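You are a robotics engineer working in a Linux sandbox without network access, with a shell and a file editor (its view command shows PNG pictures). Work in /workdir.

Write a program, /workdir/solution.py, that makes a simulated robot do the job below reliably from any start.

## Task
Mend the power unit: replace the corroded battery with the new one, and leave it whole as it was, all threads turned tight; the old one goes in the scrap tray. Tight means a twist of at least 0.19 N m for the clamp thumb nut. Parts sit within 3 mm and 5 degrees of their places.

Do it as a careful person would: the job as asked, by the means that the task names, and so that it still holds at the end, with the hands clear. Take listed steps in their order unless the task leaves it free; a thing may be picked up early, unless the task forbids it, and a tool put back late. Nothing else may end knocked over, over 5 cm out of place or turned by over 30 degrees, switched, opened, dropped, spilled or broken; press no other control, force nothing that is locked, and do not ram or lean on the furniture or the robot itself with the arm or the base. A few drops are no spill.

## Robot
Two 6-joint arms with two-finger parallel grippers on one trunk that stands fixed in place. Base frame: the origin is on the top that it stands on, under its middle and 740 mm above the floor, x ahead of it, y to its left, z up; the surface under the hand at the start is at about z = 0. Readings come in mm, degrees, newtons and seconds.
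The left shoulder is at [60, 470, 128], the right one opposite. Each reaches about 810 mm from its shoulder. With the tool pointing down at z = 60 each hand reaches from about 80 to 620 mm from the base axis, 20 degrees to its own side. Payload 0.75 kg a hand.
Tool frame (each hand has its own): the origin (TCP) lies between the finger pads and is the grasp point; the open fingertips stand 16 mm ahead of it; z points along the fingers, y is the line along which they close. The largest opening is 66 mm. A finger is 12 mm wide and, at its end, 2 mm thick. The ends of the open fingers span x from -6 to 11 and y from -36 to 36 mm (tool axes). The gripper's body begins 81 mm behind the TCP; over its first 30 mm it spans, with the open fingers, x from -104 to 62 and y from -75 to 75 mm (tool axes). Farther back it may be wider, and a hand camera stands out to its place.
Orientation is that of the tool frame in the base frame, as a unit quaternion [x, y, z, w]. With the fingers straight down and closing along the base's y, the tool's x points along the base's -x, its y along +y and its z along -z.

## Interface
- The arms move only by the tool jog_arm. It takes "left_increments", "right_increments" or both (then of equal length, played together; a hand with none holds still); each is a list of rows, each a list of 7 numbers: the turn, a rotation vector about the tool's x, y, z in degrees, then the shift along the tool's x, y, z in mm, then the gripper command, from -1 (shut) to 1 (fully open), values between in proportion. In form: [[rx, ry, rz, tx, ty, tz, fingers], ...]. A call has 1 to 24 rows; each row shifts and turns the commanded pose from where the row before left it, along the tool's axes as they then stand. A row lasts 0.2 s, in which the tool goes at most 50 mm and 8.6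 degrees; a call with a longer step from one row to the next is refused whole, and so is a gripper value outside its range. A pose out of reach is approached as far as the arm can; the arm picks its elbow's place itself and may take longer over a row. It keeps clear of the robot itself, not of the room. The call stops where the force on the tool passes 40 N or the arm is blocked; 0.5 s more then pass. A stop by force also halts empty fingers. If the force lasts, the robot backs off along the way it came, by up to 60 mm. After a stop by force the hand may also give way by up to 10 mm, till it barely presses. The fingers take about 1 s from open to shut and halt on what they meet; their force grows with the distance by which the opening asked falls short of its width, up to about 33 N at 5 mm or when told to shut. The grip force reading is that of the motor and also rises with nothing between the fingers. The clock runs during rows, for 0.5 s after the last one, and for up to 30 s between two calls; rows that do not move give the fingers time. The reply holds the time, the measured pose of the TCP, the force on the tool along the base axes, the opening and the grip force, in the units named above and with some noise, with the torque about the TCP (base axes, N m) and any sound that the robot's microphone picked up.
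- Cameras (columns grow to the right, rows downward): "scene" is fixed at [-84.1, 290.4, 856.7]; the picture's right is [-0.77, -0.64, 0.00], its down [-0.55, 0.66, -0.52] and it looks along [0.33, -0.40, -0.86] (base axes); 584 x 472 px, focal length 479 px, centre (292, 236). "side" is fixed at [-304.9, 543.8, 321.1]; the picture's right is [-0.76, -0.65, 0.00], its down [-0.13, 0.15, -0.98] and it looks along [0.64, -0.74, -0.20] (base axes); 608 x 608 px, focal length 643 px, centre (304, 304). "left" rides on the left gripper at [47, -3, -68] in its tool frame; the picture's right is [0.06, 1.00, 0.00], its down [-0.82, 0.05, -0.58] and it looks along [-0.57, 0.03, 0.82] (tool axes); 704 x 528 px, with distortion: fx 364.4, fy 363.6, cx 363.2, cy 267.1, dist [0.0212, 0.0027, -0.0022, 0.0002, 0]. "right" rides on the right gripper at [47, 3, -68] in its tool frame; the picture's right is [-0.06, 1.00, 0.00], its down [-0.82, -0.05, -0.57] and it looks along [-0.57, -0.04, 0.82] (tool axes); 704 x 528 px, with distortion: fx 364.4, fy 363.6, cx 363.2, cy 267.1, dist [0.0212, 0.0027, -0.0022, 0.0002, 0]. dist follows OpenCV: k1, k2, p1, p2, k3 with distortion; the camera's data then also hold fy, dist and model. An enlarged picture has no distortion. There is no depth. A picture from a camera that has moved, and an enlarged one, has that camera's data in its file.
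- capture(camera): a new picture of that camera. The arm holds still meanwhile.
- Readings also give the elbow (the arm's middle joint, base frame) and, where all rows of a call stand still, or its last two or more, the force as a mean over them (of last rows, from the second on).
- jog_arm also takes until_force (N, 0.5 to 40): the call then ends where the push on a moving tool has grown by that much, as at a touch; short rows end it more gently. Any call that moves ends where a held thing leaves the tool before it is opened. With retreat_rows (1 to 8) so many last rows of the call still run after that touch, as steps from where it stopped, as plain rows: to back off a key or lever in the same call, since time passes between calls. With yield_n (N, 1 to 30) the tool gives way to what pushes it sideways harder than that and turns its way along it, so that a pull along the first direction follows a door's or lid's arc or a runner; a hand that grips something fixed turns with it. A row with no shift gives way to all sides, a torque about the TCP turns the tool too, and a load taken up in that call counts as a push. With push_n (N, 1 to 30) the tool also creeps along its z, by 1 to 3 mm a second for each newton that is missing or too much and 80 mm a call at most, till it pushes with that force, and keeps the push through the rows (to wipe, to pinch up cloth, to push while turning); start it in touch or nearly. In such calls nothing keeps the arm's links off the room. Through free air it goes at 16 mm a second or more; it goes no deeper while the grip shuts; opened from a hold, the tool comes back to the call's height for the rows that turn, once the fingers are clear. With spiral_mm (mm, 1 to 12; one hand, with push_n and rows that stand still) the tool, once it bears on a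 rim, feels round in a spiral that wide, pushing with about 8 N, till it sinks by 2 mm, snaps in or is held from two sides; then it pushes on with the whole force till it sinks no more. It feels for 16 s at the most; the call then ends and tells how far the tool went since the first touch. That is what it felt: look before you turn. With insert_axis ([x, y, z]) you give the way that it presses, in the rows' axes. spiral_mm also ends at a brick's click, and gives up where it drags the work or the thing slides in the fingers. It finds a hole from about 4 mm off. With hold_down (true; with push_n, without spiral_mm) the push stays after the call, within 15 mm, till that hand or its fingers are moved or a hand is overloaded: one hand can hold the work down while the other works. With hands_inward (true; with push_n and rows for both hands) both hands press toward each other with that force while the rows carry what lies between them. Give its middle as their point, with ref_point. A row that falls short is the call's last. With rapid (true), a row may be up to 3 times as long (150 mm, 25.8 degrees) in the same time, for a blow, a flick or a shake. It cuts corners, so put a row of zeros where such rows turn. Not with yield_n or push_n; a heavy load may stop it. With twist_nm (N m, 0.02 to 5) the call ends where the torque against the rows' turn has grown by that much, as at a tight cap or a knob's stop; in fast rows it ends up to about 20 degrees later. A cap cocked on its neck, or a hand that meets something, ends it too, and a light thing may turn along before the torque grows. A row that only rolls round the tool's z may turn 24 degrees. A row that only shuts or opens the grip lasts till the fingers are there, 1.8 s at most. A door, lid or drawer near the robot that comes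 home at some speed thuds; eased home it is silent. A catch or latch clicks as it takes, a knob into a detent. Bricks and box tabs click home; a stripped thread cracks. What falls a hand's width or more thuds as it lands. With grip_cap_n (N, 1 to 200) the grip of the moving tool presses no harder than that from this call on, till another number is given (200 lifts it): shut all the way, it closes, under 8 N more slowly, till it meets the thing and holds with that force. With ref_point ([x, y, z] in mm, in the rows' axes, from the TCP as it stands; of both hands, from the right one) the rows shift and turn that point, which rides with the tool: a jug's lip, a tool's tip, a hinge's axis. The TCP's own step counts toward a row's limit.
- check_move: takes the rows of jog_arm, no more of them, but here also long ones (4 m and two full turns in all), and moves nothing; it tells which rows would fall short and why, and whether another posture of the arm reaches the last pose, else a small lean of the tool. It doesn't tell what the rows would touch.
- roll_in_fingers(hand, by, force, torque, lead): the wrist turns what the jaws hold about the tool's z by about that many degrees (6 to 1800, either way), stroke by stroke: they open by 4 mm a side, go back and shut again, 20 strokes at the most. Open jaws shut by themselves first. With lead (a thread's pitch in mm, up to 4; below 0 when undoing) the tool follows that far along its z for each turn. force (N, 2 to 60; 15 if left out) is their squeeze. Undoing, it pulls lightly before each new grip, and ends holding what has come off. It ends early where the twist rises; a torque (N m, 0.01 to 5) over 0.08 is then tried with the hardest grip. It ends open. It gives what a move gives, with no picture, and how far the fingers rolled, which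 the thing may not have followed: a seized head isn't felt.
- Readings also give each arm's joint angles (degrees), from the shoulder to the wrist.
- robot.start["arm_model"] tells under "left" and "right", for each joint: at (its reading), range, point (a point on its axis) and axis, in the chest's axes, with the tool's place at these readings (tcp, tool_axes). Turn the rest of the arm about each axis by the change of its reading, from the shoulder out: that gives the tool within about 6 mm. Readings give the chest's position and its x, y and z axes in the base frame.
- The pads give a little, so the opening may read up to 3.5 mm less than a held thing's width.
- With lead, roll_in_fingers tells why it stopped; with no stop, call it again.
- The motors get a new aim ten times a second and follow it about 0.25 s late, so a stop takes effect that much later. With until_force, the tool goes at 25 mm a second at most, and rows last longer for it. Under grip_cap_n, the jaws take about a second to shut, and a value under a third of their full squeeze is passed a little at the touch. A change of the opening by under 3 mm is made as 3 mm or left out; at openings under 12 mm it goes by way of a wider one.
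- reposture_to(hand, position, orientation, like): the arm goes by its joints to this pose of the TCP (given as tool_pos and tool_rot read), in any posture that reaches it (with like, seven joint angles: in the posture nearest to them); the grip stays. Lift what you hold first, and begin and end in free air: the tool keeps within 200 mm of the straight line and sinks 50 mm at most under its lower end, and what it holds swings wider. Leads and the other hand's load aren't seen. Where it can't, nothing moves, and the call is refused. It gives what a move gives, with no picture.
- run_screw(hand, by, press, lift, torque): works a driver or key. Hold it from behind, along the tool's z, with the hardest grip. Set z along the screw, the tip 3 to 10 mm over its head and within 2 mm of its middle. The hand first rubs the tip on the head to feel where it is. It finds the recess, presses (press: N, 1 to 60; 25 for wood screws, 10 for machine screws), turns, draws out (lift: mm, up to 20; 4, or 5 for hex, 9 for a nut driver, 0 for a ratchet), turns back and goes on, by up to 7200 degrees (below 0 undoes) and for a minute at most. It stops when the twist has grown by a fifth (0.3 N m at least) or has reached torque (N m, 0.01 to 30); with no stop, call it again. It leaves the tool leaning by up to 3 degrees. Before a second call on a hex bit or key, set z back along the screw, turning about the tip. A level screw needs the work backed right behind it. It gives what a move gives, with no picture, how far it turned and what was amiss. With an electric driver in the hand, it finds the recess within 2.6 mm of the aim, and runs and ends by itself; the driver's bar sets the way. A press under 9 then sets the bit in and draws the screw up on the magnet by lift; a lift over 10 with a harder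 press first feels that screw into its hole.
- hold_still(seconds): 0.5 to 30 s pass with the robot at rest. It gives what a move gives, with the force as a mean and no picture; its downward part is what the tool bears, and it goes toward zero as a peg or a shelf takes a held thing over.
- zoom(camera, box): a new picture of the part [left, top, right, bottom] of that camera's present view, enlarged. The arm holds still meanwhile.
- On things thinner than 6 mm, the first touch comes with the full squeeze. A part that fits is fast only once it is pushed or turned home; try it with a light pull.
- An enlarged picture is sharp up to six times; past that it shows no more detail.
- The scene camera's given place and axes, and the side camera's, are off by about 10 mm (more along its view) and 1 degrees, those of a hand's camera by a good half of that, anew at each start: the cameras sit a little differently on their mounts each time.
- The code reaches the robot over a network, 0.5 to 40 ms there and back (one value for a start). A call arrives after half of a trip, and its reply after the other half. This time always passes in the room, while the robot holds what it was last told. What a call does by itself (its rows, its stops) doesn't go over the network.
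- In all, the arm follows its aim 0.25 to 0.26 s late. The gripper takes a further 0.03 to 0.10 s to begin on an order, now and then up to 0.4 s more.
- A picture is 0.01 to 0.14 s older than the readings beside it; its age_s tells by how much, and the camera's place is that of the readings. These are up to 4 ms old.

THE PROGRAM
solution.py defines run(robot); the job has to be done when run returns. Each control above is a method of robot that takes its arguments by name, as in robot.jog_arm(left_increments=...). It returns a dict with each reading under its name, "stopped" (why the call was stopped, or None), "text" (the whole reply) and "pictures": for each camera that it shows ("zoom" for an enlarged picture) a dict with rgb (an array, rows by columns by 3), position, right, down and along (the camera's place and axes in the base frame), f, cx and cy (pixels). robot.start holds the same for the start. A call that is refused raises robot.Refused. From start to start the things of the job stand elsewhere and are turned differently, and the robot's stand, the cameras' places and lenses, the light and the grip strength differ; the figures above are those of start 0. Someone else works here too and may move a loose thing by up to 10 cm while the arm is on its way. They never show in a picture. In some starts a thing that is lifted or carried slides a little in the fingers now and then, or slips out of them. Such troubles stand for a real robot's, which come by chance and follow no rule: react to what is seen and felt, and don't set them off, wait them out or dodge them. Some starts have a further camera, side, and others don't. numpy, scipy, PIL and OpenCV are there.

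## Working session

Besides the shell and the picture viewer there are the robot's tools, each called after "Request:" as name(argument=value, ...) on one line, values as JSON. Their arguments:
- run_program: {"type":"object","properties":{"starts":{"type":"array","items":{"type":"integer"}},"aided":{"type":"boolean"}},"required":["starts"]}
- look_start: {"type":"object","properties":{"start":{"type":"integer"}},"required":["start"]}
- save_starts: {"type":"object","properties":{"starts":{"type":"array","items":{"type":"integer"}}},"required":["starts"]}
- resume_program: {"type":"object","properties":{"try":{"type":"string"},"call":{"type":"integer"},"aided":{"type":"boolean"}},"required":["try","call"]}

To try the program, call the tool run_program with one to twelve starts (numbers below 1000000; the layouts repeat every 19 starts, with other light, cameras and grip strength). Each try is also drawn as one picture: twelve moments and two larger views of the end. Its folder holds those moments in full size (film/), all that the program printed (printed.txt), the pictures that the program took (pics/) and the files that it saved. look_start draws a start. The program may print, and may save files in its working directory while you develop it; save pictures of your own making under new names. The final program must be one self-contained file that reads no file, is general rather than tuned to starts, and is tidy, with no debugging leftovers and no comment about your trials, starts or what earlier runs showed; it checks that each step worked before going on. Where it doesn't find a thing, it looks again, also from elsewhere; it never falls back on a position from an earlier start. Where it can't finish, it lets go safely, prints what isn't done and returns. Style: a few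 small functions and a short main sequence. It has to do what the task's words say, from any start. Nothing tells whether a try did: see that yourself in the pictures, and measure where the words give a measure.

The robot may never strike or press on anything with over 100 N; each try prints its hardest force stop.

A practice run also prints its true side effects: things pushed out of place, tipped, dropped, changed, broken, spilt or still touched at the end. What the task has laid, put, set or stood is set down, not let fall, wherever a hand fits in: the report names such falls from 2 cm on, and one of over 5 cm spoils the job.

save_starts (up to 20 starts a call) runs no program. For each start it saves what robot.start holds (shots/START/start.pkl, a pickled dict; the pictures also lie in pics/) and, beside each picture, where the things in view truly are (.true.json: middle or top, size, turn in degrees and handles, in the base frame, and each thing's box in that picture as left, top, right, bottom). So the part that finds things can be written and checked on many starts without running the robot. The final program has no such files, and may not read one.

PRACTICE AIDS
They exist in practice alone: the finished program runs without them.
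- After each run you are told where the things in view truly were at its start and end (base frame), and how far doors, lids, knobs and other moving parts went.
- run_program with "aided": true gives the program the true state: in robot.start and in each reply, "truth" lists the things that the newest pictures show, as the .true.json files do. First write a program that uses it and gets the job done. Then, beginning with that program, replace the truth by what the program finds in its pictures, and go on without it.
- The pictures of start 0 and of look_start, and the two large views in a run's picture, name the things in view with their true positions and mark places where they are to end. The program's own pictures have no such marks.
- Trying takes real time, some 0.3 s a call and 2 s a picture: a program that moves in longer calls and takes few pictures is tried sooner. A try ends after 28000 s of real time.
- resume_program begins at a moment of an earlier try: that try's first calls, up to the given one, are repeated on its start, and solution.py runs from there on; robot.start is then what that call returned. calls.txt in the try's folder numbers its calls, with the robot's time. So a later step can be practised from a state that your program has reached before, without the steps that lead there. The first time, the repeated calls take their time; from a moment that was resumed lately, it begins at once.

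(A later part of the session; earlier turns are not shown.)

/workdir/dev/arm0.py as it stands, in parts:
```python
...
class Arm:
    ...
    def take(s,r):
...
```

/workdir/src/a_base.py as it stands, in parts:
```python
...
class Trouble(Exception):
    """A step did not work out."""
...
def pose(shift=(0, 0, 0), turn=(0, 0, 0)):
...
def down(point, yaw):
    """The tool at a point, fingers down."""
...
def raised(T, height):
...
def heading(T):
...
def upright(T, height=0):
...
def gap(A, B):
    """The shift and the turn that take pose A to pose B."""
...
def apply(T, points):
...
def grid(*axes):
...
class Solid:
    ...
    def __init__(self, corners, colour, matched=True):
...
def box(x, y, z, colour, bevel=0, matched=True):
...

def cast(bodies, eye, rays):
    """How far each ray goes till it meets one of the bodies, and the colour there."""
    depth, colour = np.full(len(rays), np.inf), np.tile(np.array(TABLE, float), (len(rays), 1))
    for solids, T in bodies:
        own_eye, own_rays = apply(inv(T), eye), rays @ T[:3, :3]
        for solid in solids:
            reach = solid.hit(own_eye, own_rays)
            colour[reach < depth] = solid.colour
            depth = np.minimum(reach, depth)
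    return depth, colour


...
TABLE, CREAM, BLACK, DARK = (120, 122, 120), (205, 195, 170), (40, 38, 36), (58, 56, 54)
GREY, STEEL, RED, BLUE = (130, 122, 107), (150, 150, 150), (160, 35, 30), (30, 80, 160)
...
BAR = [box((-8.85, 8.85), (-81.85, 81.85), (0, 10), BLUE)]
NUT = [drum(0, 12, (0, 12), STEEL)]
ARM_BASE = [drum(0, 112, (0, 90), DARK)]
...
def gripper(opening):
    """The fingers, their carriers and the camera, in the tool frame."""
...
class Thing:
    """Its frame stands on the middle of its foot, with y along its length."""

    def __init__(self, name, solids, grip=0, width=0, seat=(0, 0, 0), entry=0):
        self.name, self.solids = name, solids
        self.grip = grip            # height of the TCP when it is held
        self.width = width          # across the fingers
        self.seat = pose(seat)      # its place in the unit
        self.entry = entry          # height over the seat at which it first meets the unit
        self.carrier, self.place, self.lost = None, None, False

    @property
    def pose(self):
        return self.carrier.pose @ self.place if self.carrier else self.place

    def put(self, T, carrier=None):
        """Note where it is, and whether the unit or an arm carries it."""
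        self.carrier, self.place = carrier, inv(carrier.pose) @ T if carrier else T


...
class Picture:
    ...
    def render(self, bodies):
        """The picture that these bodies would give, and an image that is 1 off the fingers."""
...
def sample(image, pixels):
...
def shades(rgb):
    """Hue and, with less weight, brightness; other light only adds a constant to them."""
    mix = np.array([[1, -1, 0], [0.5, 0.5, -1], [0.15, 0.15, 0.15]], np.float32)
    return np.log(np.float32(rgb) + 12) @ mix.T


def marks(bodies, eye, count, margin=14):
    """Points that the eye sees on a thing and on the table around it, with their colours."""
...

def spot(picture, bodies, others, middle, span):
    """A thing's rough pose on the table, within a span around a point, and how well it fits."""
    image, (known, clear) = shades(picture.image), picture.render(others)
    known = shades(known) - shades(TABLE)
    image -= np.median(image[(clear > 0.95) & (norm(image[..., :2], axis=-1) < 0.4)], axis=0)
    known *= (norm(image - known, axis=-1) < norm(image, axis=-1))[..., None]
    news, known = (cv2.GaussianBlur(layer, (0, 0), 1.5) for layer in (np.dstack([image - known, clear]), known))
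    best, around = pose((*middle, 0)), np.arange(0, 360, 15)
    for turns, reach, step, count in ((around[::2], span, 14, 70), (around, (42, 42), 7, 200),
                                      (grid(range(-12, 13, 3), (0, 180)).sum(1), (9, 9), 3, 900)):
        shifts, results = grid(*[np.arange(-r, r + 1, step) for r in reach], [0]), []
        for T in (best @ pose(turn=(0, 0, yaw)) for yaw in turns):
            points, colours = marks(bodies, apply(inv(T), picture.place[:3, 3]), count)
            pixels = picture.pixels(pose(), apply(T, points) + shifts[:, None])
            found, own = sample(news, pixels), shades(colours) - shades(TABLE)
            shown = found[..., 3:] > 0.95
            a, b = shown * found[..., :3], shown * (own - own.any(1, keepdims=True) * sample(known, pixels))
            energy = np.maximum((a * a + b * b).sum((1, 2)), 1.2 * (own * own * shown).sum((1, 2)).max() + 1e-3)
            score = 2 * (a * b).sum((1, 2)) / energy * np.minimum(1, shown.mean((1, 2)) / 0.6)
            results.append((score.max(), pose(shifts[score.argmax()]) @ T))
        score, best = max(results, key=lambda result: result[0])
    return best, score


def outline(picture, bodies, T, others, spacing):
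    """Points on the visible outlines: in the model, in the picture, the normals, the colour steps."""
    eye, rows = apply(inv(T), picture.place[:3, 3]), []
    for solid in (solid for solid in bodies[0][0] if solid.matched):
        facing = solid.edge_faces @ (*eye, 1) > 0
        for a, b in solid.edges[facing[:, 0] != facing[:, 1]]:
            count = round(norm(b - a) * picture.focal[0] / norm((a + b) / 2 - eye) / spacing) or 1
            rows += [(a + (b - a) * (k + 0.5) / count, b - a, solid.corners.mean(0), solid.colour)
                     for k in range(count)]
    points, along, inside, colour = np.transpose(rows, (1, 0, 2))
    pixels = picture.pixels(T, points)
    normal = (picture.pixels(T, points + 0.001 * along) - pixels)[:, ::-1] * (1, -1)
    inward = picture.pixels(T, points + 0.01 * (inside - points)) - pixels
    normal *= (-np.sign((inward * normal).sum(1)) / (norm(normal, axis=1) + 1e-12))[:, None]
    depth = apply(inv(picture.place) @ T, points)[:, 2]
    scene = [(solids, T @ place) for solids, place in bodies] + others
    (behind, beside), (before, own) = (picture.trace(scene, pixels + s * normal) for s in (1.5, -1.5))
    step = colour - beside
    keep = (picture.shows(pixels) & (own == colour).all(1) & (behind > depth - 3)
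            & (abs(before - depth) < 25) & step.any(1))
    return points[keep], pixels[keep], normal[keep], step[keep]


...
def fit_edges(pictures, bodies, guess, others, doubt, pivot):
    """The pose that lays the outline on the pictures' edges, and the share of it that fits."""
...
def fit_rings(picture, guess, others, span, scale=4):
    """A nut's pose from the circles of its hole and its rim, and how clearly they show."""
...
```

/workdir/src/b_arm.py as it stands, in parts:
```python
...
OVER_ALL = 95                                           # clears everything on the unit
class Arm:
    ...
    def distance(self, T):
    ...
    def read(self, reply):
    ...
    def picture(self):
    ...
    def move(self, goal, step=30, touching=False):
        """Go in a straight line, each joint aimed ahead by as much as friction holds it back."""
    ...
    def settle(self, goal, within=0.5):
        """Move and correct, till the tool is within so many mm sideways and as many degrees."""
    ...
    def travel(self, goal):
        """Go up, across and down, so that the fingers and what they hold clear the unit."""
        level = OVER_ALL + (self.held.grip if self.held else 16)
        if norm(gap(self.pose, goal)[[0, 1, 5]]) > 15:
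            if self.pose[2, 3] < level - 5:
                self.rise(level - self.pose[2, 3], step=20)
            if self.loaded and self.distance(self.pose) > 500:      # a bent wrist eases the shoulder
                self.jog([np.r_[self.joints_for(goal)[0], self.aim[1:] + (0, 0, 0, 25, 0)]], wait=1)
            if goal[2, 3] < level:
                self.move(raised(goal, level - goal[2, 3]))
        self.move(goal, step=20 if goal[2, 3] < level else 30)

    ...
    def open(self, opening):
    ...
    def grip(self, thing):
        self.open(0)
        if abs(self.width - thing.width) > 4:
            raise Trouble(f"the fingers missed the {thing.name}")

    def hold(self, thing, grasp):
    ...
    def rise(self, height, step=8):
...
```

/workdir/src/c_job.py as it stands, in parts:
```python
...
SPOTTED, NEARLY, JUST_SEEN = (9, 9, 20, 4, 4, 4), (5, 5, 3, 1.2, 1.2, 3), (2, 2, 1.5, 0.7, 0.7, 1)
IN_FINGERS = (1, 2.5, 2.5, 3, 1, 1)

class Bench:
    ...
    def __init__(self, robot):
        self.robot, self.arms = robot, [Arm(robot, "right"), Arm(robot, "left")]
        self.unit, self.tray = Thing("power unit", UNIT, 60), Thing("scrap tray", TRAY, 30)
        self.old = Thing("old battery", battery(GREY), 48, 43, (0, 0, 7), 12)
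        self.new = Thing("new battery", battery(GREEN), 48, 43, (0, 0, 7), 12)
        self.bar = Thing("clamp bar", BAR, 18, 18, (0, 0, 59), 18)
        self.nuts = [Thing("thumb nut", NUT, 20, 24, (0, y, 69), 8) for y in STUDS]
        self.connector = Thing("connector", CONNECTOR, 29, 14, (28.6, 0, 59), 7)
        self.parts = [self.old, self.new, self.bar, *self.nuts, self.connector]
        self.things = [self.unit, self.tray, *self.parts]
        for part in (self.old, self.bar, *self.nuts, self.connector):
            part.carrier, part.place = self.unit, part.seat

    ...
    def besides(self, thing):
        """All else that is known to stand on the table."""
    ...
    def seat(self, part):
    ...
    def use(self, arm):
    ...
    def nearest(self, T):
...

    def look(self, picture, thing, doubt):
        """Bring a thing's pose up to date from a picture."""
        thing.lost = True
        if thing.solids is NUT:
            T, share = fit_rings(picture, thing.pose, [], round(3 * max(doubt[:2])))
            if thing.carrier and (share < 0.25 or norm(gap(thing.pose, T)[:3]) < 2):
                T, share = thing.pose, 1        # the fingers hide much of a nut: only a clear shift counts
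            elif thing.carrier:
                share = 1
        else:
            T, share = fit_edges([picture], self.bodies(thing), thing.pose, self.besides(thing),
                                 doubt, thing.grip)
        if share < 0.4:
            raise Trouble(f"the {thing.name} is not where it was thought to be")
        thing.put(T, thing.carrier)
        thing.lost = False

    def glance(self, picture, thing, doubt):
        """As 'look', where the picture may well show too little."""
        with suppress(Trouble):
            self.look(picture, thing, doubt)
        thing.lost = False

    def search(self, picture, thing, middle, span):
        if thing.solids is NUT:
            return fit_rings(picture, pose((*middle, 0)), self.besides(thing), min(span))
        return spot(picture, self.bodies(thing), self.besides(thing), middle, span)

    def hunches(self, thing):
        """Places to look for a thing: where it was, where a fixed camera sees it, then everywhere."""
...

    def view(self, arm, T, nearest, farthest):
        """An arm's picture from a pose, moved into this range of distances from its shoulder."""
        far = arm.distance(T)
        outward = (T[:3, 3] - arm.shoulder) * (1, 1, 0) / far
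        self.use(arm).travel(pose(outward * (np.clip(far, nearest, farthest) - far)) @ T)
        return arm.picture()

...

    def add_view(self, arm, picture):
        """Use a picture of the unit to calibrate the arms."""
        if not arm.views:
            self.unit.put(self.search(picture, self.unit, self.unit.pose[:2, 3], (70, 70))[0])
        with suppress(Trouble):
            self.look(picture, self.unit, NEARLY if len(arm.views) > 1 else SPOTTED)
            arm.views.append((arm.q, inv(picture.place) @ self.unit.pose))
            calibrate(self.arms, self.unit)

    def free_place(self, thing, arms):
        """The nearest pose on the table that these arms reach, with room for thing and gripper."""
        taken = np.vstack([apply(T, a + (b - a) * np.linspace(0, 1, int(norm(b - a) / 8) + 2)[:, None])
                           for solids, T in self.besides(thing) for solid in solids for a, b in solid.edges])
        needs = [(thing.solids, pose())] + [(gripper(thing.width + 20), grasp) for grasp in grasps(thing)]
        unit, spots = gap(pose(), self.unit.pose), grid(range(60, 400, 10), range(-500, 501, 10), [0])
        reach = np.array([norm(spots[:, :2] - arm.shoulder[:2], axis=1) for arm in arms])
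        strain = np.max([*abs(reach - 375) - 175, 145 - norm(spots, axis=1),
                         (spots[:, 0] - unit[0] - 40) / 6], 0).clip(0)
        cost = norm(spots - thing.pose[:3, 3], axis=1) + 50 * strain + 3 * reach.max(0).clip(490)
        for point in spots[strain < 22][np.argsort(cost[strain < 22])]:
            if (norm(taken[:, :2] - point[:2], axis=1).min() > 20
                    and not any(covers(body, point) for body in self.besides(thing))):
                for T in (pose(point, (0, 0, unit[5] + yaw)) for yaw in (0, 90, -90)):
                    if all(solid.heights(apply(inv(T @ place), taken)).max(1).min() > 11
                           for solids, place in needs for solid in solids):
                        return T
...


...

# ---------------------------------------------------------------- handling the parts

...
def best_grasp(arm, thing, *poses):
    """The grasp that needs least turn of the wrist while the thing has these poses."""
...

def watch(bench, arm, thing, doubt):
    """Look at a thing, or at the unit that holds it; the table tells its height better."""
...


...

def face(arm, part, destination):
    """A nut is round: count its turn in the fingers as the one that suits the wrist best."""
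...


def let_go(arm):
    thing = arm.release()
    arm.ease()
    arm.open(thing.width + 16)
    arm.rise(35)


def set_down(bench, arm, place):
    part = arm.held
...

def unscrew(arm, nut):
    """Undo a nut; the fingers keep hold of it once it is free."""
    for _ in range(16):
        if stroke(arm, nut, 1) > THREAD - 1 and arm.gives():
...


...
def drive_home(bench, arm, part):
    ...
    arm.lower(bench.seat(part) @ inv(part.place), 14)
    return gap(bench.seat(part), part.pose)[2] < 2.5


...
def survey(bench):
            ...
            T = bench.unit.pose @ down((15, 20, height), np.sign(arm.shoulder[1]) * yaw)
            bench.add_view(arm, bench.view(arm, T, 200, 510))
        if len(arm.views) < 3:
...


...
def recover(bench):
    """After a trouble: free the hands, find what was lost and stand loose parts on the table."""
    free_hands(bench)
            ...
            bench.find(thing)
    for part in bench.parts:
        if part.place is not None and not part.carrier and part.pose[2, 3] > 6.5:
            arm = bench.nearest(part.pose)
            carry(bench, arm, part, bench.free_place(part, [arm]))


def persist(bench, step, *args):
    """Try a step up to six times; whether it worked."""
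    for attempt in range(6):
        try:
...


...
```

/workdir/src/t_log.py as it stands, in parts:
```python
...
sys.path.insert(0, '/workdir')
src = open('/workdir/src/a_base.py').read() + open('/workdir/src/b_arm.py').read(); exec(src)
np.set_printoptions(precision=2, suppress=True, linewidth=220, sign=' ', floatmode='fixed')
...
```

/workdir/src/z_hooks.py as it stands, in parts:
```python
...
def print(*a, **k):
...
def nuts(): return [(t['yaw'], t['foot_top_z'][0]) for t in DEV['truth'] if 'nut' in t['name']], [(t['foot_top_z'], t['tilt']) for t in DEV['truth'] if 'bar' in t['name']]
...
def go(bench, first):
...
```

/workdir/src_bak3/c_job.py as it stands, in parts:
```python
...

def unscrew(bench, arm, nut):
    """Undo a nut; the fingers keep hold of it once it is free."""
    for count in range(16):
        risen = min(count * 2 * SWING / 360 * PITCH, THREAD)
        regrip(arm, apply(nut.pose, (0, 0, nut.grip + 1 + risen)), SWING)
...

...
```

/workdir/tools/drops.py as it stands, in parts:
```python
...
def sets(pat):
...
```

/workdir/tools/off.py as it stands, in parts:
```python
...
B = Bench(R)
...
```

View /tmp/a.png

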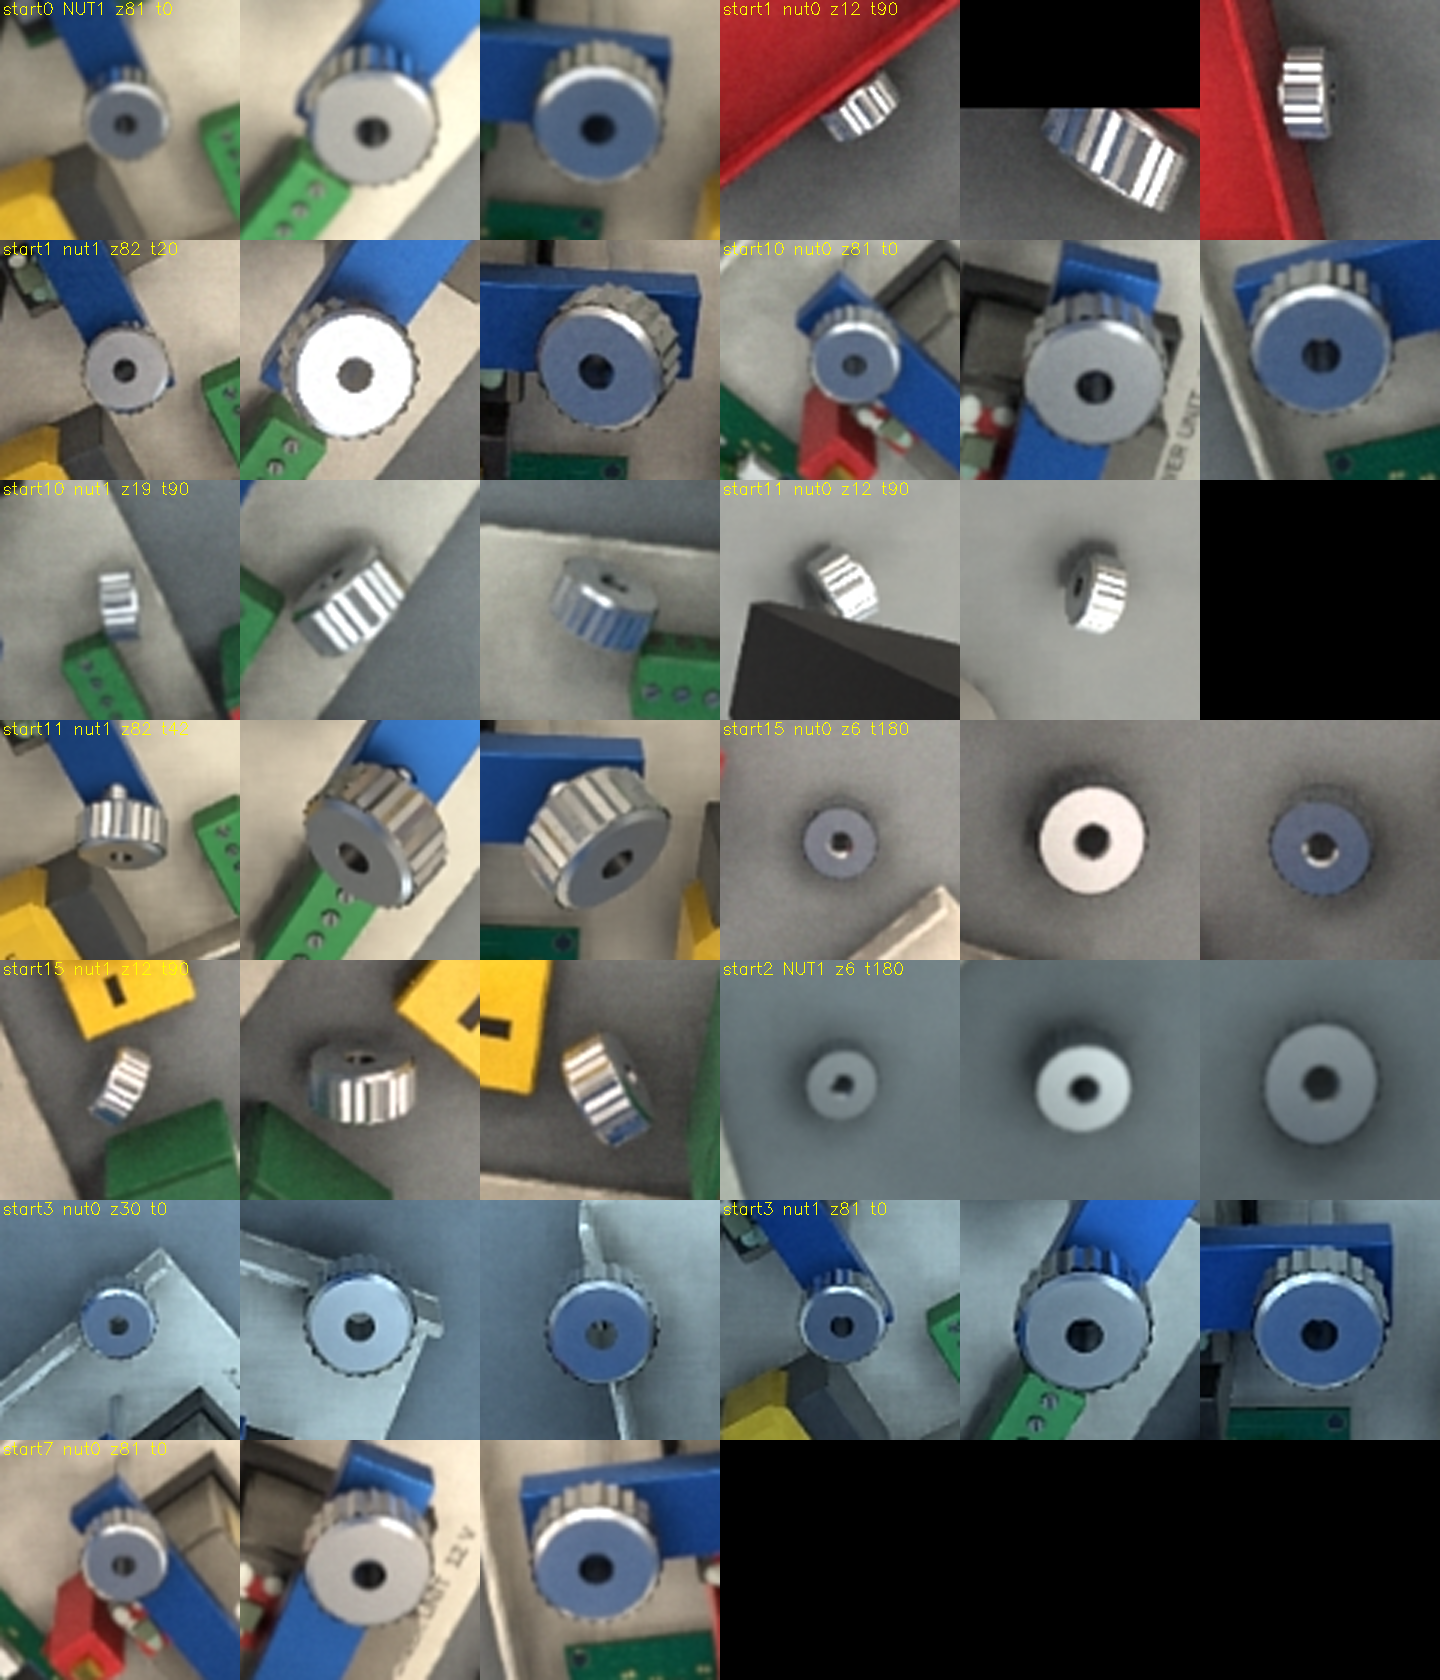

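```bash
cd /workdir && cat > /tmp/d5.py <<'E'
exec(open('/workdir/tools/drops.py').read())
def fit_knurl(picture, guess, others, span, scale=2):
    steps = np.arange(-(span+20) * scale, (span+20) * scale + 1) / scale
    pixels = picture.pixels(guess, grid(steps, steps, [21]).reshape(len(steps), -1, 3))
    image = np.log(sample(picture.image, pixels).mean(-1) + 20)
    fine = cv2.GaussianBlur(image, (0, 0), .3*scale) - cv2.GaussianBlur(image, (0, 0), S*scale)
    slope = (np.gradient(fine, axis=0) + 1j * np.gradient(fine, axis=1)) * scale
    known, clear = picture.render(others)
    slope *= sample(clear * np.float32((known == TABLE).all(-1)|(known == CREAM).all(-1)), pixels) > 0.95
    lines = slope ** 2 / (abs(slope) ** 2 + C ** 2)
    blur=lambda f,s: cv2.GaussianBlur(f.real,(0,0),s*scale)+1j*cv2.GaussianBlur(f.imag,(0,0),s*scale)
    near,far=blur(lines,4),blur(lines,12)
    score=(abs(near)-2*abs(far))[20*scale:-20*scale,20*scale:-20*scale]
    k=np.unravel_index(score.argmax(), score.shape)
    return guess@pose((*(np.array(k)/scale-span),0),(0,0,np.degrees(np.angle(near[k[0]+20*scale,k[1]+20*scale]))/2-90)),score.max()
S=float(os.environ.get('S',1)); C=float(os.environ.get('C',.05))
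for name,ps,t,tr in sets('068*'):
    t=t if t.solids is NUT else B.nuts[0]
    side=[x for x in tr if x[2]==90]
    out=''
    for p in ps:
        ax=p.place[:3,3]+(p.place[:3,2]-.3*p.place[:3,1])*p.place[2,3]
        T,s=fit_knurl(p,pose((*ax[:2],0)),B.besides(t),140)
        e=min([norm(x[0][:2]-T[:2,3]) for x in side],default=999)
        out+=f' | {s:.2f} {T[:2,3].astype(int)} y{heading(T):.0f} {"HIT %.0f"%e if e<15 else ""}'
    print(f'{name:14s}',out,[(x[0].astype(int).tolist(),x[1]) for x in side[:1]])
E
python3 /tmp/d5.py
```

```text
start0 BAR      | 0.09 [ 160 -209] y-25  | 0.16 [ 219 -160] y-90  | 0.11 [ 227 -169] y-87  []
start0 NUT1     | 0.12 [ 226 -169] y-12  | 0.18 [272 -47] y-34  | 0.20 [238 -21] y-36  []
start1 bar      | 0.19 [109  17] y-83  | 0.22 [ 127 -119] y-154  | 0.19 [166 -21] y-67  []
start1 conn     | 0.20 [ 121 -121] y-154  | 0.16 [ 249 -143] y-108  | 0.17 [160  49] y-92  []
start1 fetch    | 0.13 [236  73] y-3  | 0.22 [143  16] y-64  | 0.17 [74 23] y-77  []
start1 nut0     | 0.12 [ 303 -251] y-99 HIT 8 | 0.25 [ 302 -251] y-99 HIT 9 | 0.11 [ 298 -246] y-12 HIT 14 [([311, -252, 12], 176.0)]
start1 nut1     | 0.16 [190  35] y-81  | 0.19 [330 -50] y-37  | 0.15 [314  -6] y-33  [([307, -253, 12], 176.0)]
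start10 nut0    | 0.09 [ 354 -280] y-0  | 0.16 [ 356 -282] y-0  | 0.09 [ 144 -372] y-105  []
start10 nut1    | 0.15 [232 -81] y-19 HIT 3 | 0.28 [230 -78] y-21 HIT 5 | 0.15 [226 -83] y-124 HIT 4 [([230, -83, 19], -108.0)]
start10 old     | 0.11 [ 251 -301] y-131  | 0.17 [ 237 -391] y-81  | 0.23 [ 246 -302] y-37  []
start11 bar     | 0.13 [  -2 -125] y-65  | 0.14 [   0 -131] y-58  | 0.25 [  -6 -138] y-160  []
start11 nut0    | 0.09 [ 179 -354] y-21  | 0.14 [   2 -134] y-54  | 0.14 [ 162 -274] y-87  [([-8, -122, 12], 105.0)]
start11 nut1    | 0.10 [ 158 -232] y-27  | 0.20 [ 272 -147] y-34  | 0.17 [ 252 -115] y-144  [([-6, -122, 12], 105.0)]
start11 old     | 0.15 [ 398 -423] y-8  | 0.21 [ 364 -428] y-99  | 0.18 [ 169 -433] y-87  []
start15 nut0    | 0.11 [ 236 -280] y-170  | 0.27 [ 248 -269] y-79  | 0.12 [ 240 -257] y-41  []
start15 nut1    | 0.18 [197 -68] y-51 HIT 1 | 0.27 [197 -67] y-51 HIT 2 | 0.26 [197 -68] y-48 HIT 1 [([196, -69, 12], 40.0)]
start15 old     | 0.19 [ 229 -277] y-34  | 0.24 [194 -69] y-51  | 0.28 [197 -69] y-51  []
start2 BAR      | 0.11 [ 140 -264] y-114  | 0.26 [ 139 -251] y-39  | 0.22 [ 117 -256] y-95  []
start2 CONN     | 0.11 [107 -64] y-50  | 0.13 [ 134 -241] y-160  | 0.13 [ 168 -177] y-1  []
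start2 NUT1     | 0.15 [  48 -158] y-62  | 0.19 [126 -50] y-58  | 0.18 [102 -59] y-63  []
start3 bar      | 0.14 [ 247 -217] y-17  | 0.16 [ 244 -240] y-154  | 0.14 [ 236 -239] y-64  []
start3 nut0     | 0.12 [ 236 -227] y-74  | 0.19 [ 248 -215] y-45  | 0.19 [ 238 -234] y-56  []
start3 nut1     | 0.12 [297 -41] y-121  | 0.19 [326 -95] y-33  | 0.12 [ 177 -182] y-89  []
start3 old      | 0.14 [ 279 -227] y-85  | 0.13 [ 223 -246] y-136  | 0.19 [ 315 -192] y-20  []
start4 bar      | 0.18 [ 194 -174] y-63  | 0.19 [ 123 -171] y-100  | 0.16 [ -1 -52] y-72  []
start6 NEW      | 0.11 [ 360 -226] y-2  | 0.18 [288 -98] y-33  | 0.20 [ 207 -246] y-123  []
start7 nut0     | 0.09 [ 184 -392] y-39  | 0.16 [ 311 -279] y-1  | 0.11 [ 108 -345] y-98  []
start7 old      | 0.16 [ 280 -348] y-20  | 0.27 [ 271 -343] y-24  | 0.15 [ 206 -330] y-26  []
```

```bash
cd /workdir && cat tools/slide.py; python3 tools/slide.py 2>&1 | tail -40; grep -l "slipped" runs/*/dbg.txt | grep -v 068 | xargs grep -h -B0 "slipped" | cut -c1-160 | head -20
```

```text
import sys, glob, re, numpy as np
for d in sorted(sum([glob.glob(f'/workdir/runs/{p}*') for p in sys.argv[1:]], [])):
    held = False; out = []
    for l in open(d + '/dbg.txt'):
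        if l.startswith('=='): step = l.split()[1]
        if l.startswith('   hold'): held = True; k = 0
        if l.startswith('   let go') or 'slipped' in l or l.startswith('=='): held = False
        m = re.match(r'  (L\d+) #\d+ (.{9}) q(\S+) d \[(.*?)\]', l)
        if m and held and 'power' not in m[2]:
            v = np.array(m[4].split(), float); k += 1
            if abs(v[:3]).max() > 2.6 or abs(v[3:]).max() > 3.5: out.append(f'{step}/{k} {m[1]} q{m[3]} {v.tolist()}')
    if out: print(d.split('/')[-1], *out, sep='\n    ')
  !! #408 the part has slipped out of the fingers < play jog move rise pick_up put_in persist
Trouble: the part has slipped out of the fingers
--
  !! #386 the part has slipped out of the fingers < play jog move rise pick_up put_in persist
Trouble: the part has slipped out of the fingers
--
  !! #64 the part has slipped out of the fingers < play jog move rise travel set_down carry
Trouble: the part has slipped out of the fingers
--
  !! #454 the part has slipped out of the fingers < play jog move travel line_up insert put_in
Trouble: the part has slipped out of the fingers
```

```bash
cd /workdir && python3 tools/slide.py 060 064 067 2>&1 | cut -c1-110 | head -70
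```

```text
060_start1
    fetch/1 L017 q0.54 [-1.1, -2.7, -0.5, -0.8, 0.0, -0.4]
060_start10
    NEW/2 L045 q0.66 [-0.1, -0.3, -3.5, -0.8, 0.2, -0.0]
060_start12
    NEW/1 L040 q0.43 [-0.8, 2.7, -0.7, 0.4, -0.3, -0.2]
    NEW/3 L044 q0.62 [-0.2, -2.9, 0.6, -5.4, 0.1, 0.3]
    NEW/4 L047 q0.68 [0.2, -3.6, 0.3, -5.9, -0.2, 0.3]
    NEW/5 L050 q0.69 [-0.4, -3.0, 0.5, -5.4, 0.5, -0.0]
    BAR/1 L057 q0.81 [-0.5, -3.0, -3.2, 0.5, 0.1, -0.1]
    BAR/6 L075 q0.78 [-0.0, -2.0, 2.1, -8.5, 0.0, -0.2]
064_start39
    old/2 L039 q0.29 [0.3, 5.1, -6.8, 3.0, 0.1, -0.5]
064_start47
    old/2 L039 q0.46 [0.7, 2.7, 0.4, 0.3, -0.9, -0.1]
064_start51
    old/2 L039 q0.38 [-0.7, 6.4, 0.7, 5.3, 0.6, 1.1]
    BAR/1 L052 q0.89 [-0.1, 0.3, -2.7, 1.2, 0.1, 0.1]
064_start52
    old/2 L039 q0.45 [-0.4, 3.8, -0.4, 4.0, 0.5, 1.0]
067_start58
    BAR/1 L066 q0.87 [0.2, -0.2, 6.3, -4.8, 0.0, 0.2]
067_start67
    fetch/2 L018 q0.63 [-0.2, 1.1, -4.9, 1.6, 0.1, 0.1]
    old/2 L039 q0.59 [-0.0, 0.2, -3.4, -1.0, -0.0, 0.3]
    NEW/1 L044 q0.76 [0.8, -0.1, -3.3, -0.1, -0.9, 0.3]
    NEW/2 L045 q0.73 [0.0, -1.1, -7.1, -1.9, -0.2, -0.2]
067_start72
    old/2 L039 q0.31 [-0.9, 2.5, -4.1, -0.2, 0.2, 1.0]
067_start73
    old/2 L035 q0.58 [0.4, 2.4, -5.2, 0.6, -0.5, -0.4]
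067_start75
    NEW/4 L051 q0.74 [0.5, 4.8, 2.2, 6.4, -0.5, -0.3]
067_start76
    old/2 L039 q0.38 [-0.3, 4.3, 0.8, 1.1, 0.1, 0.3]
```

```bash
cd /workdir && cp -r src src_bak6 && python3 - <<'E'
s=open('src/a_base.py').read()
def sub(a,b,n=1):
    global s
    assert s.count(a)>=1,a
    s=s.replace(a,b,n)
sub('''def cast(bodies, eye, rays):''','''def wire(bodies):
    """Points along all edges of the bodies."""
    return np.vstack([apply(T, np.linspace(a, b, int(norm(b - a) / 8) + 2))
                      for solids, T in bodies for solid in solids for a, b in solid.edges])


def clearance(bodies, points):
    return min(solid.heights(apply(inv(T), points)).max(1).min()
               for solids, T in bodies for solid in solids)


def cast(bodies, eye, rays):''')
sub('''NUT = [drum''','''BAR_ON_EDGE = [box((-5, 5), (-81.85, 81.85), (0, 17.7), BLUE)]
NUT = [drum''')
sub('''    def __init__(self, name, solids, grip=0, width=0, seat=(0, 0, 0), entry=0):
        self.name, self.solids = name, solids
''','''    def __init__(self, name, solids, grip=0, width=0, seat=(0, 0, 0), entry=0, on_edge=()):
        self.name, self.solids = name, solids
        self.shapes = [(solids, width), *on_edge]
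''')
sub('''    def put(self, T, carrier=None):''','''    @property
    def corners(self):
        return apply(self.pose, self.solids[0].corners)

    def put(self, T, carrier=None):''')
sub('''    """Hue and, with less weight, brightness; other light only adds a constant to them."""
    mix = np.array([[1, -1, 0], [0.5, 0.5, -1], [0.15, 0.15, 0.15]], np.float32)
    return np.log(np.float32(rgb) + 12) @ mix.T
''','''    """Hue and, with less weight, brightness against the table's; other light adds a constant."""
    mix = np.array([[1, -1, 0], [0.5, 0.5, -1], [0.15, 0.15, 0.15]])
    return np.float32(np.log(np.add(rgb, 12) / np.add(TABLE, 12)) @ mix.T)
''')
a=s.index('def spot('); b=s.index('def outline(')
s=s[:a]+'''def spot(picture, bodies, others, middle, span):
    """A thing's rough pose on the table, within a span around a point, and how well it fits."""
    image, (known, clear) = shades(picture.image), picture.render(others)
    image -= np.median(image[(clear > 0.95) & (norm(image[..., :2], axis=-1) < 0.4)], axis=0)
    image, known = (cv2.GaussianBlur(layer, (0, 0), 1.5) for layer in (image, shades(known)))
    known *= (norm(image - known, axis=-1) < norm(image, axis=-1))[..., None]
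    best, news = pose((*middle, 0)), np.dstack([image - known, clear])
    for turns, reach, step, count in ((range(0, 360, 30), span, 14, 70),
                                      (range(0, 360, 15), (42, 42), 7, 200),
                                      (range(-12, 13, 3), (9, 9), 3, 700)):
        shifts, results = grid(*[np.arange(-r, r + 1, step) for r in reach], [0]), []
        for T in (best @ pose(turn=(0, 0, yaw)) for yaw in turns):
            points, colours = marks(bodies, apply(inv(T), picture.place[:3, 3]), count)
            pixels = picture.pixels(pose(), apply(T, points) + shifts[:, None])
            on, found = (colours != TABLE).any(1), sample(news, pixels)
            colours[~on] = bodies[0][0][0].colour       # counts against the pose where it shows
            a, b, shown = found[..., :3], shades(colours) - sample(known, pixels), found[..., 3] > 0.95
            alike = (2 * (a * b).sum(-1) / ((a * a + b * b).sum(-1) + 1e-3)).clip(0) * shown
            score = (alike @ on / np.maximum(shown[:, on].sum(1), 0.8 * on.sum())
                     - 0.5 * alike[:, ~on].mean(1))
            results.append((score.max(), pose(shifts[score.argmax()]) @ T))
        score, best = max(results, key=lambda result: result[0])
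    return best, score


def redness(pictures, solids, T):
    """How red the pictures are where a thing in this pose has its plus mark."""
    points = [grid(*np.linspace(solid.corners.min(0) - (2, 2, 0), solid.corners.max(0) + (2, 2, 0), 7).T)
              for solid in solids if solid.colour == RED]
    return sum(np.percentile(shades(sample(picture.image, picture.pixels(T, points)))[..., 0], 90)
               for picture in pictures if points)


'''+s[b:]
open('src/a_base.py','w').write(s)

s=open('src/b_arm.py').read()
sub('''        level = OVER_ALL + (self.held.grip if self.held else 16)
''','''        level = OVER_ALL + (self.pose[2, 3] - self.held.corners[:, 2].min() if self.held else 16)
''')
sub('''        if abs(self.width - thing.width) > 4:
''','''        if abs(self.width - thing.width) > 4:
            thing.lost = not thing.carrier
''')
open('src/b_arm.py','w').write(s)

s=open('src/c_job.py').read()
sub('''IN_FINGERS = (1, 2.5, 2.5, 3, 1, 1)''','''IN_FINGERS, FALLEN, PINNED = (1, 2.5, 2.5, 3, 1, 1), (7, 12, 9, 10, 10, 6), (3, 3, 3, 5, 5, 3)''')
sub('''BAR, 18, 18, (0, 0, 59), 18)''','''BAR, 18, 18, (0, 0, 59), 18, [(BAR_ON_EDGE, 10)])''')
a=s.index('    def look(self'); b=s.index('    def glance(')
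s=s[:a]+'''    def fit(self, pictures, thing, guess, doubt):
        """A thing's pose near a guess, and how well it fits the pictures."""
        if thing.solids is not NUT:
            return fit_edges(pictures, self.bodies(thing), guess, self.besides(thing), doubt, thing.grip)
        poses, shares = zip(*(fit_rings(p, guess, [], round(3 * max(doubt[:2]))) for p in pictures))
        return poses[0], np.mean(shares) - 0.03 * np.std(poses, axis=0).sum()

    def look(self, picture, thing, doubt):
        """Bring a thing's pose up to date from a picture."""
        thing.lost = True
        T, share = self.fit([picture], thing, thing.pose, doubt)
        if thing.solids is NUT and thing.carrier:       # the fingers hide much: only a clear shift counts
            T, share = T if share > 0.25 and norm(gap(thing.pose, T)[:3]) > 2 else thing.pose, 1
        if share < 0.4:
            raise Trouble(f"the {thing.name} is not where it was thought to be")
        thing.put(T, thing.carrier)
        thing.lost = False

'''+s[b:]
sub('''            return fit_rings(picture, pose((*middle, 0)), self.besides(thing), min(span))
''','''            return max((fit_rings(picture, pose((*middle, z)), self.besides(thing), min(span))
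                        for z in (0, 38, 75)), key=lambda result: result[1])
''')
a=s.index('    def view(self'); b=s.index('    def add_view(')
s=s[:a]+'''    def view(self, arm, T, farthest):
        """An arm's picture from a pose, or from as near to it as it may go."""
        far = arm.distance(T)
        outward = (T[:3, 3] - arm.shoulder) * (1, 1, 0) / far
        self.use(arm).travel(pose(outward * (np.clip(far, 200, farthest) - far)) @ T)
        return arm.picture()

    def overview(self, arm, point, aside=0):
        bearing = np.degrees(np.arctan2(*(point - arm.shoulder[:2])[::-1])) + aside
        return self.view(arm, down((*point, 285), bearing) @ pose((85, 0, 0)), 430)

    def pin_down(self, pictures, part, spotted):
        """A part may lie high, aslant or on edge: try it so along the line of sight."""
        sight, fits = pictures[0].place[:3, 3] - apply(spotted, (0, 0, part.grip / 2)), []
        for shape in part.shapes:
            part.solids, part.width = shape
            for height in range(0, 80, 5 if part.solids is NUT else 20):
                T = pose(sight * (height - spotted[2, 3]) / sight[2]) @ spotted
                with suppress(Trouble):
                    for doubt in (PINNED,) if part.solids is NUT else (FALLEN, PINNED):
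                        T, share = self.fit(pictures, part, T, doubt)
                    fits.append((share - 0.002 * abs(T[2, 3]), shape, T))
        _, (part.solids, part.width), T = max(fits, key=lambda fit: fit[0], default=(0, shape, spotted))
        former = pose() if part.place is None else part.pose
        return max((T, T @ pose(turn=(0, 0, 180))),
                   key=lambda T: redness(pictures, part.solids, T) + 0.05 * T[:3, 1] @ former[:3, 1])

    def find(self, thing):
        """Search the table for a thing; gives the arm that saw it and that arm's picture."""
        for middle in self.hunches(thing):
            arm = self.nearest(pose((*middle, 0)))
            self.use(arm).open(66)
            picture = self.overview(arm, middle)
            T, score = self.search(picture, thing, middle, (140, 140))
            if score < 0.45:
                continue
            if thing in self.parts:
                pictures = [picture] + [self.overview(arm, T[:2, 3], aside) for aside in (60, -60)]
                T = self.pin_down(pictures, thing, T)
            thing.put(T)
            with suppress(Trouble):
                self.look(picture, thing, NEARLY if arm.views else SPOTTED)
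                return arm, picture
        raise Trouble(f"the {thing.name} can't be found")

'''+s[b:]
a=s.index('    def free_place('); b=s.index('# ---------------------------------------------------------------- handling')
s=s[:a]+'''    def covered(self, point, thing):
        """Whether a point of the table lies under anything but this thing."""
        feet = [(solids[:1], T) for solids, T in self.besides(thing)]
        return clearance(feet, [(*point[:2], 2)]) < 0

    def on_table(self, part):
        heights = np.sort(part.corners[:, 2])
        return (not part.carrier and heights[0] < 12 and heights[3] < heights[0] + 8
                and not self.covered(part.pose[:, 3], part))

    def room(self, part, grasp, opening):
        """The fingers' distance from all else at a grasp of a part."""
        fingers, others = [(gripper(opening), part.pose @ grasp)], self.besides(part)
        return min(clearance(fingers, wire(others)), clearance(others, wire(fingers)))

    def free_place(self, thing, arms):
        """The nearest pose on the table that these arms reach, with room for thing and gripper."""
        taken, opening = wire(self.besides(thing)), 66 if thing.on_edge else thing.width + 20
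        needs = [(thing.solids, pose())] + [(gripper(opening), grasp) for grasp in grasps(thing)]
        unit, spots = gap(pose(), self.unit.pose), grid(range(60, 400, 10), range(-500, 501, 10), [0])
        reach = np.array([norm(spots[:, :2] - arm.shoulder[:2], axis=1) for arm in arms])
        strain = np.max([*abs(reach - 375) - 175, 145 - norm(spots, axis=1),
                         (spots[:, 0] - unit[0] - 40) / 6], 0).clip(0)
        cost = norm(spots - thing.pose[:3, 3], axis=1) + 50 * strain + 3 * reach.max(0).clip(490)
        for point in spots[strain < 22][np.argsort(cost[strain < 22])]:
            if norm(taken[:, :2] - point[:2], axis=1).min() > 20 and not self.covered(point, thing):
                for T in (pose(point, (0, 0, unit[5] + yaw)) for yaw in (0, 90, -90)):
                    if clearance(needs, apply(inv(T), taken)) > 11:
                        return T
        raise Trouble(f"there is no room for the {thing.name}")


def grasps(thing):
    return [down((0, 0, thing.grip), yaw) for yaw in (90, -90)]


'''+s[b:]
a=s.index('def watch('); b=s.index('def face(')
s=s[:a]+'''def roomy_grasp(bench, part, grasp):
    """Shift a grasp along a part, or turn it about a nut, till the fingers have room."""
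    length = part.solids[0].corners[:, 1].max()
    changes = [pose(turn=(0, 0, 30 * k)) if part.solids is NUT else pose((0, 0.15 * length * k, 0))
               for k in (0, 1, -1, 2, -2, 3, -3)]
    choices = [(change @ grasp, part.width + spare) for change in changes for spare in (20, 12)]
    return choices[0] if part.carrier else max(choices, key=lambda c: min(bench.room(part, *c), 4))


def watch(bench, arm, part, doubt):
    """Look at a part, or at the unit that holds it; the table tells its height better."""
    bench.look(arm.picture(), part.carrier or part, doubt)
    if bench.on_table(part):
        part.put(upright(part.pose))


def reach_for(bench, arm, part, destination):
    """Bring the open fingers around a part, watching it on the way; gives the grasp."""
    grasp, opening = roomy_grasp(bench, part, best_grasp(arm, part, part.pose, destination))
    _, length, height = part.solids[0].corners.max(0)
    bench.use(arm).open(opening)
    arm.travel(part.pose @ grasp @ pose((length - 25, 0, -70)))
    watch(bench, arm, part, NEARLY)
    arm.move(part.pose @ raised(grasp, 42))
    arm.settle(part.pose @ raised(grasp, height + 28 - part.grip), 1)
    watch(bench, arm, part, JUST_SEEN)
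    arm.settle(part.pose @ grasp, 0.6 if part.solids is NUT else 0.8)
    return grasp


def pick_up(bench, arm, part, destination):
    """Take a part, from the table or out of the unit, and see how it sits in the fingers."""
    grasp = reach_for(bench, arm, part, destination)
    height = 5 if bench.on_table(part) else 22
    if part.solids is NUT and norm(gap(bench.seat(part), part.pose)[:3]) < 14:
        unscrew(bench, arm, part)
    else:
        arm.grip(part)
        arm.hold(part, grasp @ pose(apply(inv(part.pose @ grasp), arm.pose[:3, 3]) * (1, 0, 1)))
    arm.move(raised(arm.pose, height), step=1.5, touching=True)
    arm.rise(10, step=5)
    bench.look(arm.picture(), part, IN_FINGERS)


'''+s[b:]
sub('''    arm.open(thing.width + 16)
    arm.rise(35)
''','''    arm.open(thing.width + 16)
    if thing.on_edge:
        lay_flat(arm, thing)
    arm.rise(35)
''')
sub('''def let_go(arm):''','''def lay_flat(arm, part):
    """Push a part that stands on edge between the open fingers over, by its top."""
    arm.settle(down((*arm.pose[:2, 3], 14 + 16), heading(arm.pose)), 0.7)
    arm.move(arm.pose @ pose((0, 22, 0)), step=3)
    part.put(pose(14 * arm.pose[:3, 1]) @ part.pose)
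    (part.solids, part.width), part.lost = part.shapes[0], True


def let_go(arm):''')
sub('''def unscrew(arm, nut):
    """Undo a nut; the fingers keep hold of it once it is free."""
''','''def unscrew(bench, arm, nut):
    """Undo a nut; the fingers keep hold of it once it is free."""
    nut.put(nut.pose, bench.unit)
''')
sub('''    return gap(bench.seat(part), part.pose)[2] < 2.5
''','''    return min(part.pose[2, 3], arm.pose[2, 3] - 16) < bench.seat(part)[2, 3] + 2.5
''')
sub('''bench.view(arm, T, 200, 510)''','''bench.view(arm, T, 510)''')
sub('''find what was lost and stand loose parts on the table."""''','''find what was lost and stand it where it is easy to take."""''')
sub('''    for part in bench.parts:
        if part.place is not None and not part.carrier and part.pose[2, 3] > 6.5:
            arm = bench.nearest(part.pose)
''','''    for part in bench.parts[1:]:
        if part.place is not None and not part.carrier and (
                part.on_edge or not bench.on_table(part)
                or bench.room(part, grasps(part)[0], part.width + 20) < 2):
            arm = bench.nearest(part.pose)
''')
sub('''six times; whether it worked."""
    for attempt in range(6):''','''eight times; whether it worked."""
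    for attempt in range(8):''')
open('src/c_job.py','w').write(s)
s=open('src/a_base.py').read()
sub('''    @property
    def corners(self):''','''    @property
    def on_edge(self):
        return self.solids is not self.shapes[0][0]

    @property
    def corners(self):''')
open('src/a_base.py','w').write(s)
E
cat > /tmp/d6.py <<'E'
exec(open('/workdir/tools/drops.py').read())
for name,ps,t,tr in sets(sys.argv[1]):
    t0=time.time(); t.solids,t.width=t.shapes[0]
    T,score=B.search(ps[0],t,t.pose[:2,3],(140,140))
    if score>.45:
        G=B.pin_down(ps,t,T); t.put(G)
        G,q=B.fit(ps[:1],t,G,NEARLY); t.put(G)
    else: G,q=T,0
    c=np.vstack([s.corners for s in t.solids]); mid=np.array([0,0,c[:,2].max()/2])
    x=min(tr,key=lambda x:norm(x[0]-apply(G,mid)))
    print(f'{name:16s} spot {score:.2f} q {q:.2f} err',apply(G,mid)-x[0],'yaw',round((heading(G)-90-x[1]+180)%360-180),'tilt',round(np.degrees(np.arccos(G[2,2]))),x[2],'z',x[0][2],'edge' if t.on_edge else '','table' if B.on_table(t) else '', 'room %.0f'%B.room(t,grasps(t)[0],t.width+20),roomy_grasp(B,t,grasps(t)[0])[0][1,3].round(),round(time.time()-t0))
    t.solids,t.width=t.shapes[0]
E
(OMP_NUM_THREADS=1 python3 tools/spotb.py > /tmp/o1.txt 2>&1 &) ; OMP_NUM_THREADS=1 python3 /tmp/d6.py '068*'; head -6 /tmp/o1.txt
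```

```text
start0 BAR       spot 0.83 q 0.94 err [ 1.5 -0.3 -1.2] yaw 2 tilt 8 0 z 64.0   room -2 -37.0 4
start0 NUT1      spot 0.69 q 0.63 err [-1.7 -1.7  0. ] yaw 36 tilt 0 0 z 81.0   room 17 0.0 5
start1 bar       spot 0.80 q 0.85 err [-3.6  4.3 -1.8] yaw -2 tilt 1 0 z 5.0  table room 11 0.0 4
start1 conn      spot 0.83 q 1.00 err [-5.   9.5 -0.3] yaw -1 tilt 3 0 z 13.0  table room 73 0.0 2
start1 fetch     spot 0.60 q 0.44 err [-2.9  2.8  1.3] yaw -2 tilt 7 0 z 28.0  table room 42 0.0 3
start1 nut0      spot 0.42 q 0.00 err [ 45.6 130.8  -6. ] yaw 94 tilt 0 90 z 12.0   room 26 0.0 2
start1 nut1      spot 0.65 q 0.73 err [-0.4  0.5 -1. ] yaw 51 tilt 0 20 z 82.0   room 11 0.0 4
start10 nut0     spot 0.68 q 0.66 err [-3.3  1.3  0. ] yaw 52 tilt 0 0 z 81.0   room 11 0.0 4
start10 nut1     spot 0.42 q 0.00 err [ 42.9 -26.2  25. ] yaw 18 tilt 0 90 z 19.0   room 32 0.0 2
start10 old      spot 0.66 q 0.45 err [-3.8  2.6 -1.5] yaw -1 tilt 2 0 z 28.0  table room 1 15.0 3
start11 bar      spot 0.89 q 0.71 err [ 2.9 -3.6  1.4] yaw 2 tilt 0 0 z 5.0  table room 15 0.0 4
start11 nut0     spot 0.37 q 0.00 err [   9.5 -131.5  -31. ] yaw 0 tilt 0 0 z 75.0   room 40 0.0 2
start11 nut1     spot 0.35 q 0.00 err [ 82.9 -87.7 -76. ] yaw -93 tilt 0 42 z 82.0   room 25 0.0 2
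start11 old      spot 0.57 q 0.81 err [ 4.7 -2.1 -1.9] yaw 1 tilt 4 0 z 32.0   room -1 15.0 3
start15 nut0     spot 0.73 q 0.73 err [-1.3 -1.8  0. ] yaw -86 tilt 0 180 z 6.0  table room 21 0.0 5
start15 nut1     spot 0.41 q 0.00 err [ 80.5 -64.1  -6. ] yaw -130 tilt 0 90 z 12.0   room 39 0.0 2
start15 old      spot 0.57 q 0.62 err [-0.2 -2.5  0.5] yaw -1 tilt 10 7 z 40.0   room 13 0.0 3
start2 BAR       spot 0.89 q 0.78 err [ 1.8 -1.3 -0.4] yaw 0 tilt 0 180 z 5.0  table room -2 12.0 4
start2 CONN      spot 0.76 q 0.75 err [1.  0.2 0.4] yaw 0 tilt 1 0 z 72.0   room 9 0.0 2
start2 NUT1      spot 0.82 q 0.82 err [-0.3 -0.8  0. ] yaw 43 tilt 0 180 z 6.0  table room 7 0.0 4
start3 bar       spot 0.88 q 0.85 err [-0.  -0.6 -0.6] yaw 0 tilt 5 0 z 64.0   room -1 -37.0 3
start3 nut0      spot 0.65 q 0.65 err [ 1.6  0.7 -4. ] yaw -67 tilt 0 0 z 30.0   room -0 0.0 4
start3 nut1      spot 0.70 q 0.71 err [-0.3 -0.9  0. ] yaw 68 tilt 0 0 z 81.0   room 12 0.0 4
start3 old       spot 0.59 q 0.36 err [-2.  -0.8 -0.6] yaw 1 tilt 17 23 z 44.0   room 23 0.0 3
start4 bar       spot 0.90 q 0.97 err [-0.5 -2.3 -0.9] yaw 1 tilt 5 0 z 5.0  table room 8 0.0 4
start6 NEW       spot 0.69 q 0.91 err [-0.3  1.5 -2.9] yaw -1 tilt 20 20 z 46.0   room -1 15.0 3
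start7 nut0      spot 0.67 q 0.67 err [-1.6 -1.1  0. ] yaw 41 tilt 0 0 z 81.0   room 12 0.0 4
start7 old       spot 0.62 q 0.40 err [-2.9  0.5 -0.2] yaw -2 tilt 5 0 z 28.0   room 4 0.0 3
power unit             n22 ok22 score ok min 0.59 med 0.67 maxerr [7.7 2. ] bad []
power unit absent      n22 ok22 score ok min -0.25 med -0.21 maxerr [0. 0.] bad []
scrap tray             n22 ok22 score ok min 0.91 med 0.93 maxerr [3.5 2.2] bad []
scrap tray absent      n22 ok22 score ok min -0.39 med -0.34 maxerr [0. 0.] bad []
new battery            n23 ok23 score ok min 0.53 med 0.67 maxerr [6.4 3.3] bad []
new battery absent     n23 ok23 score ok min -0.42 med -0.23 maxerr [0. 0.] bad []
```

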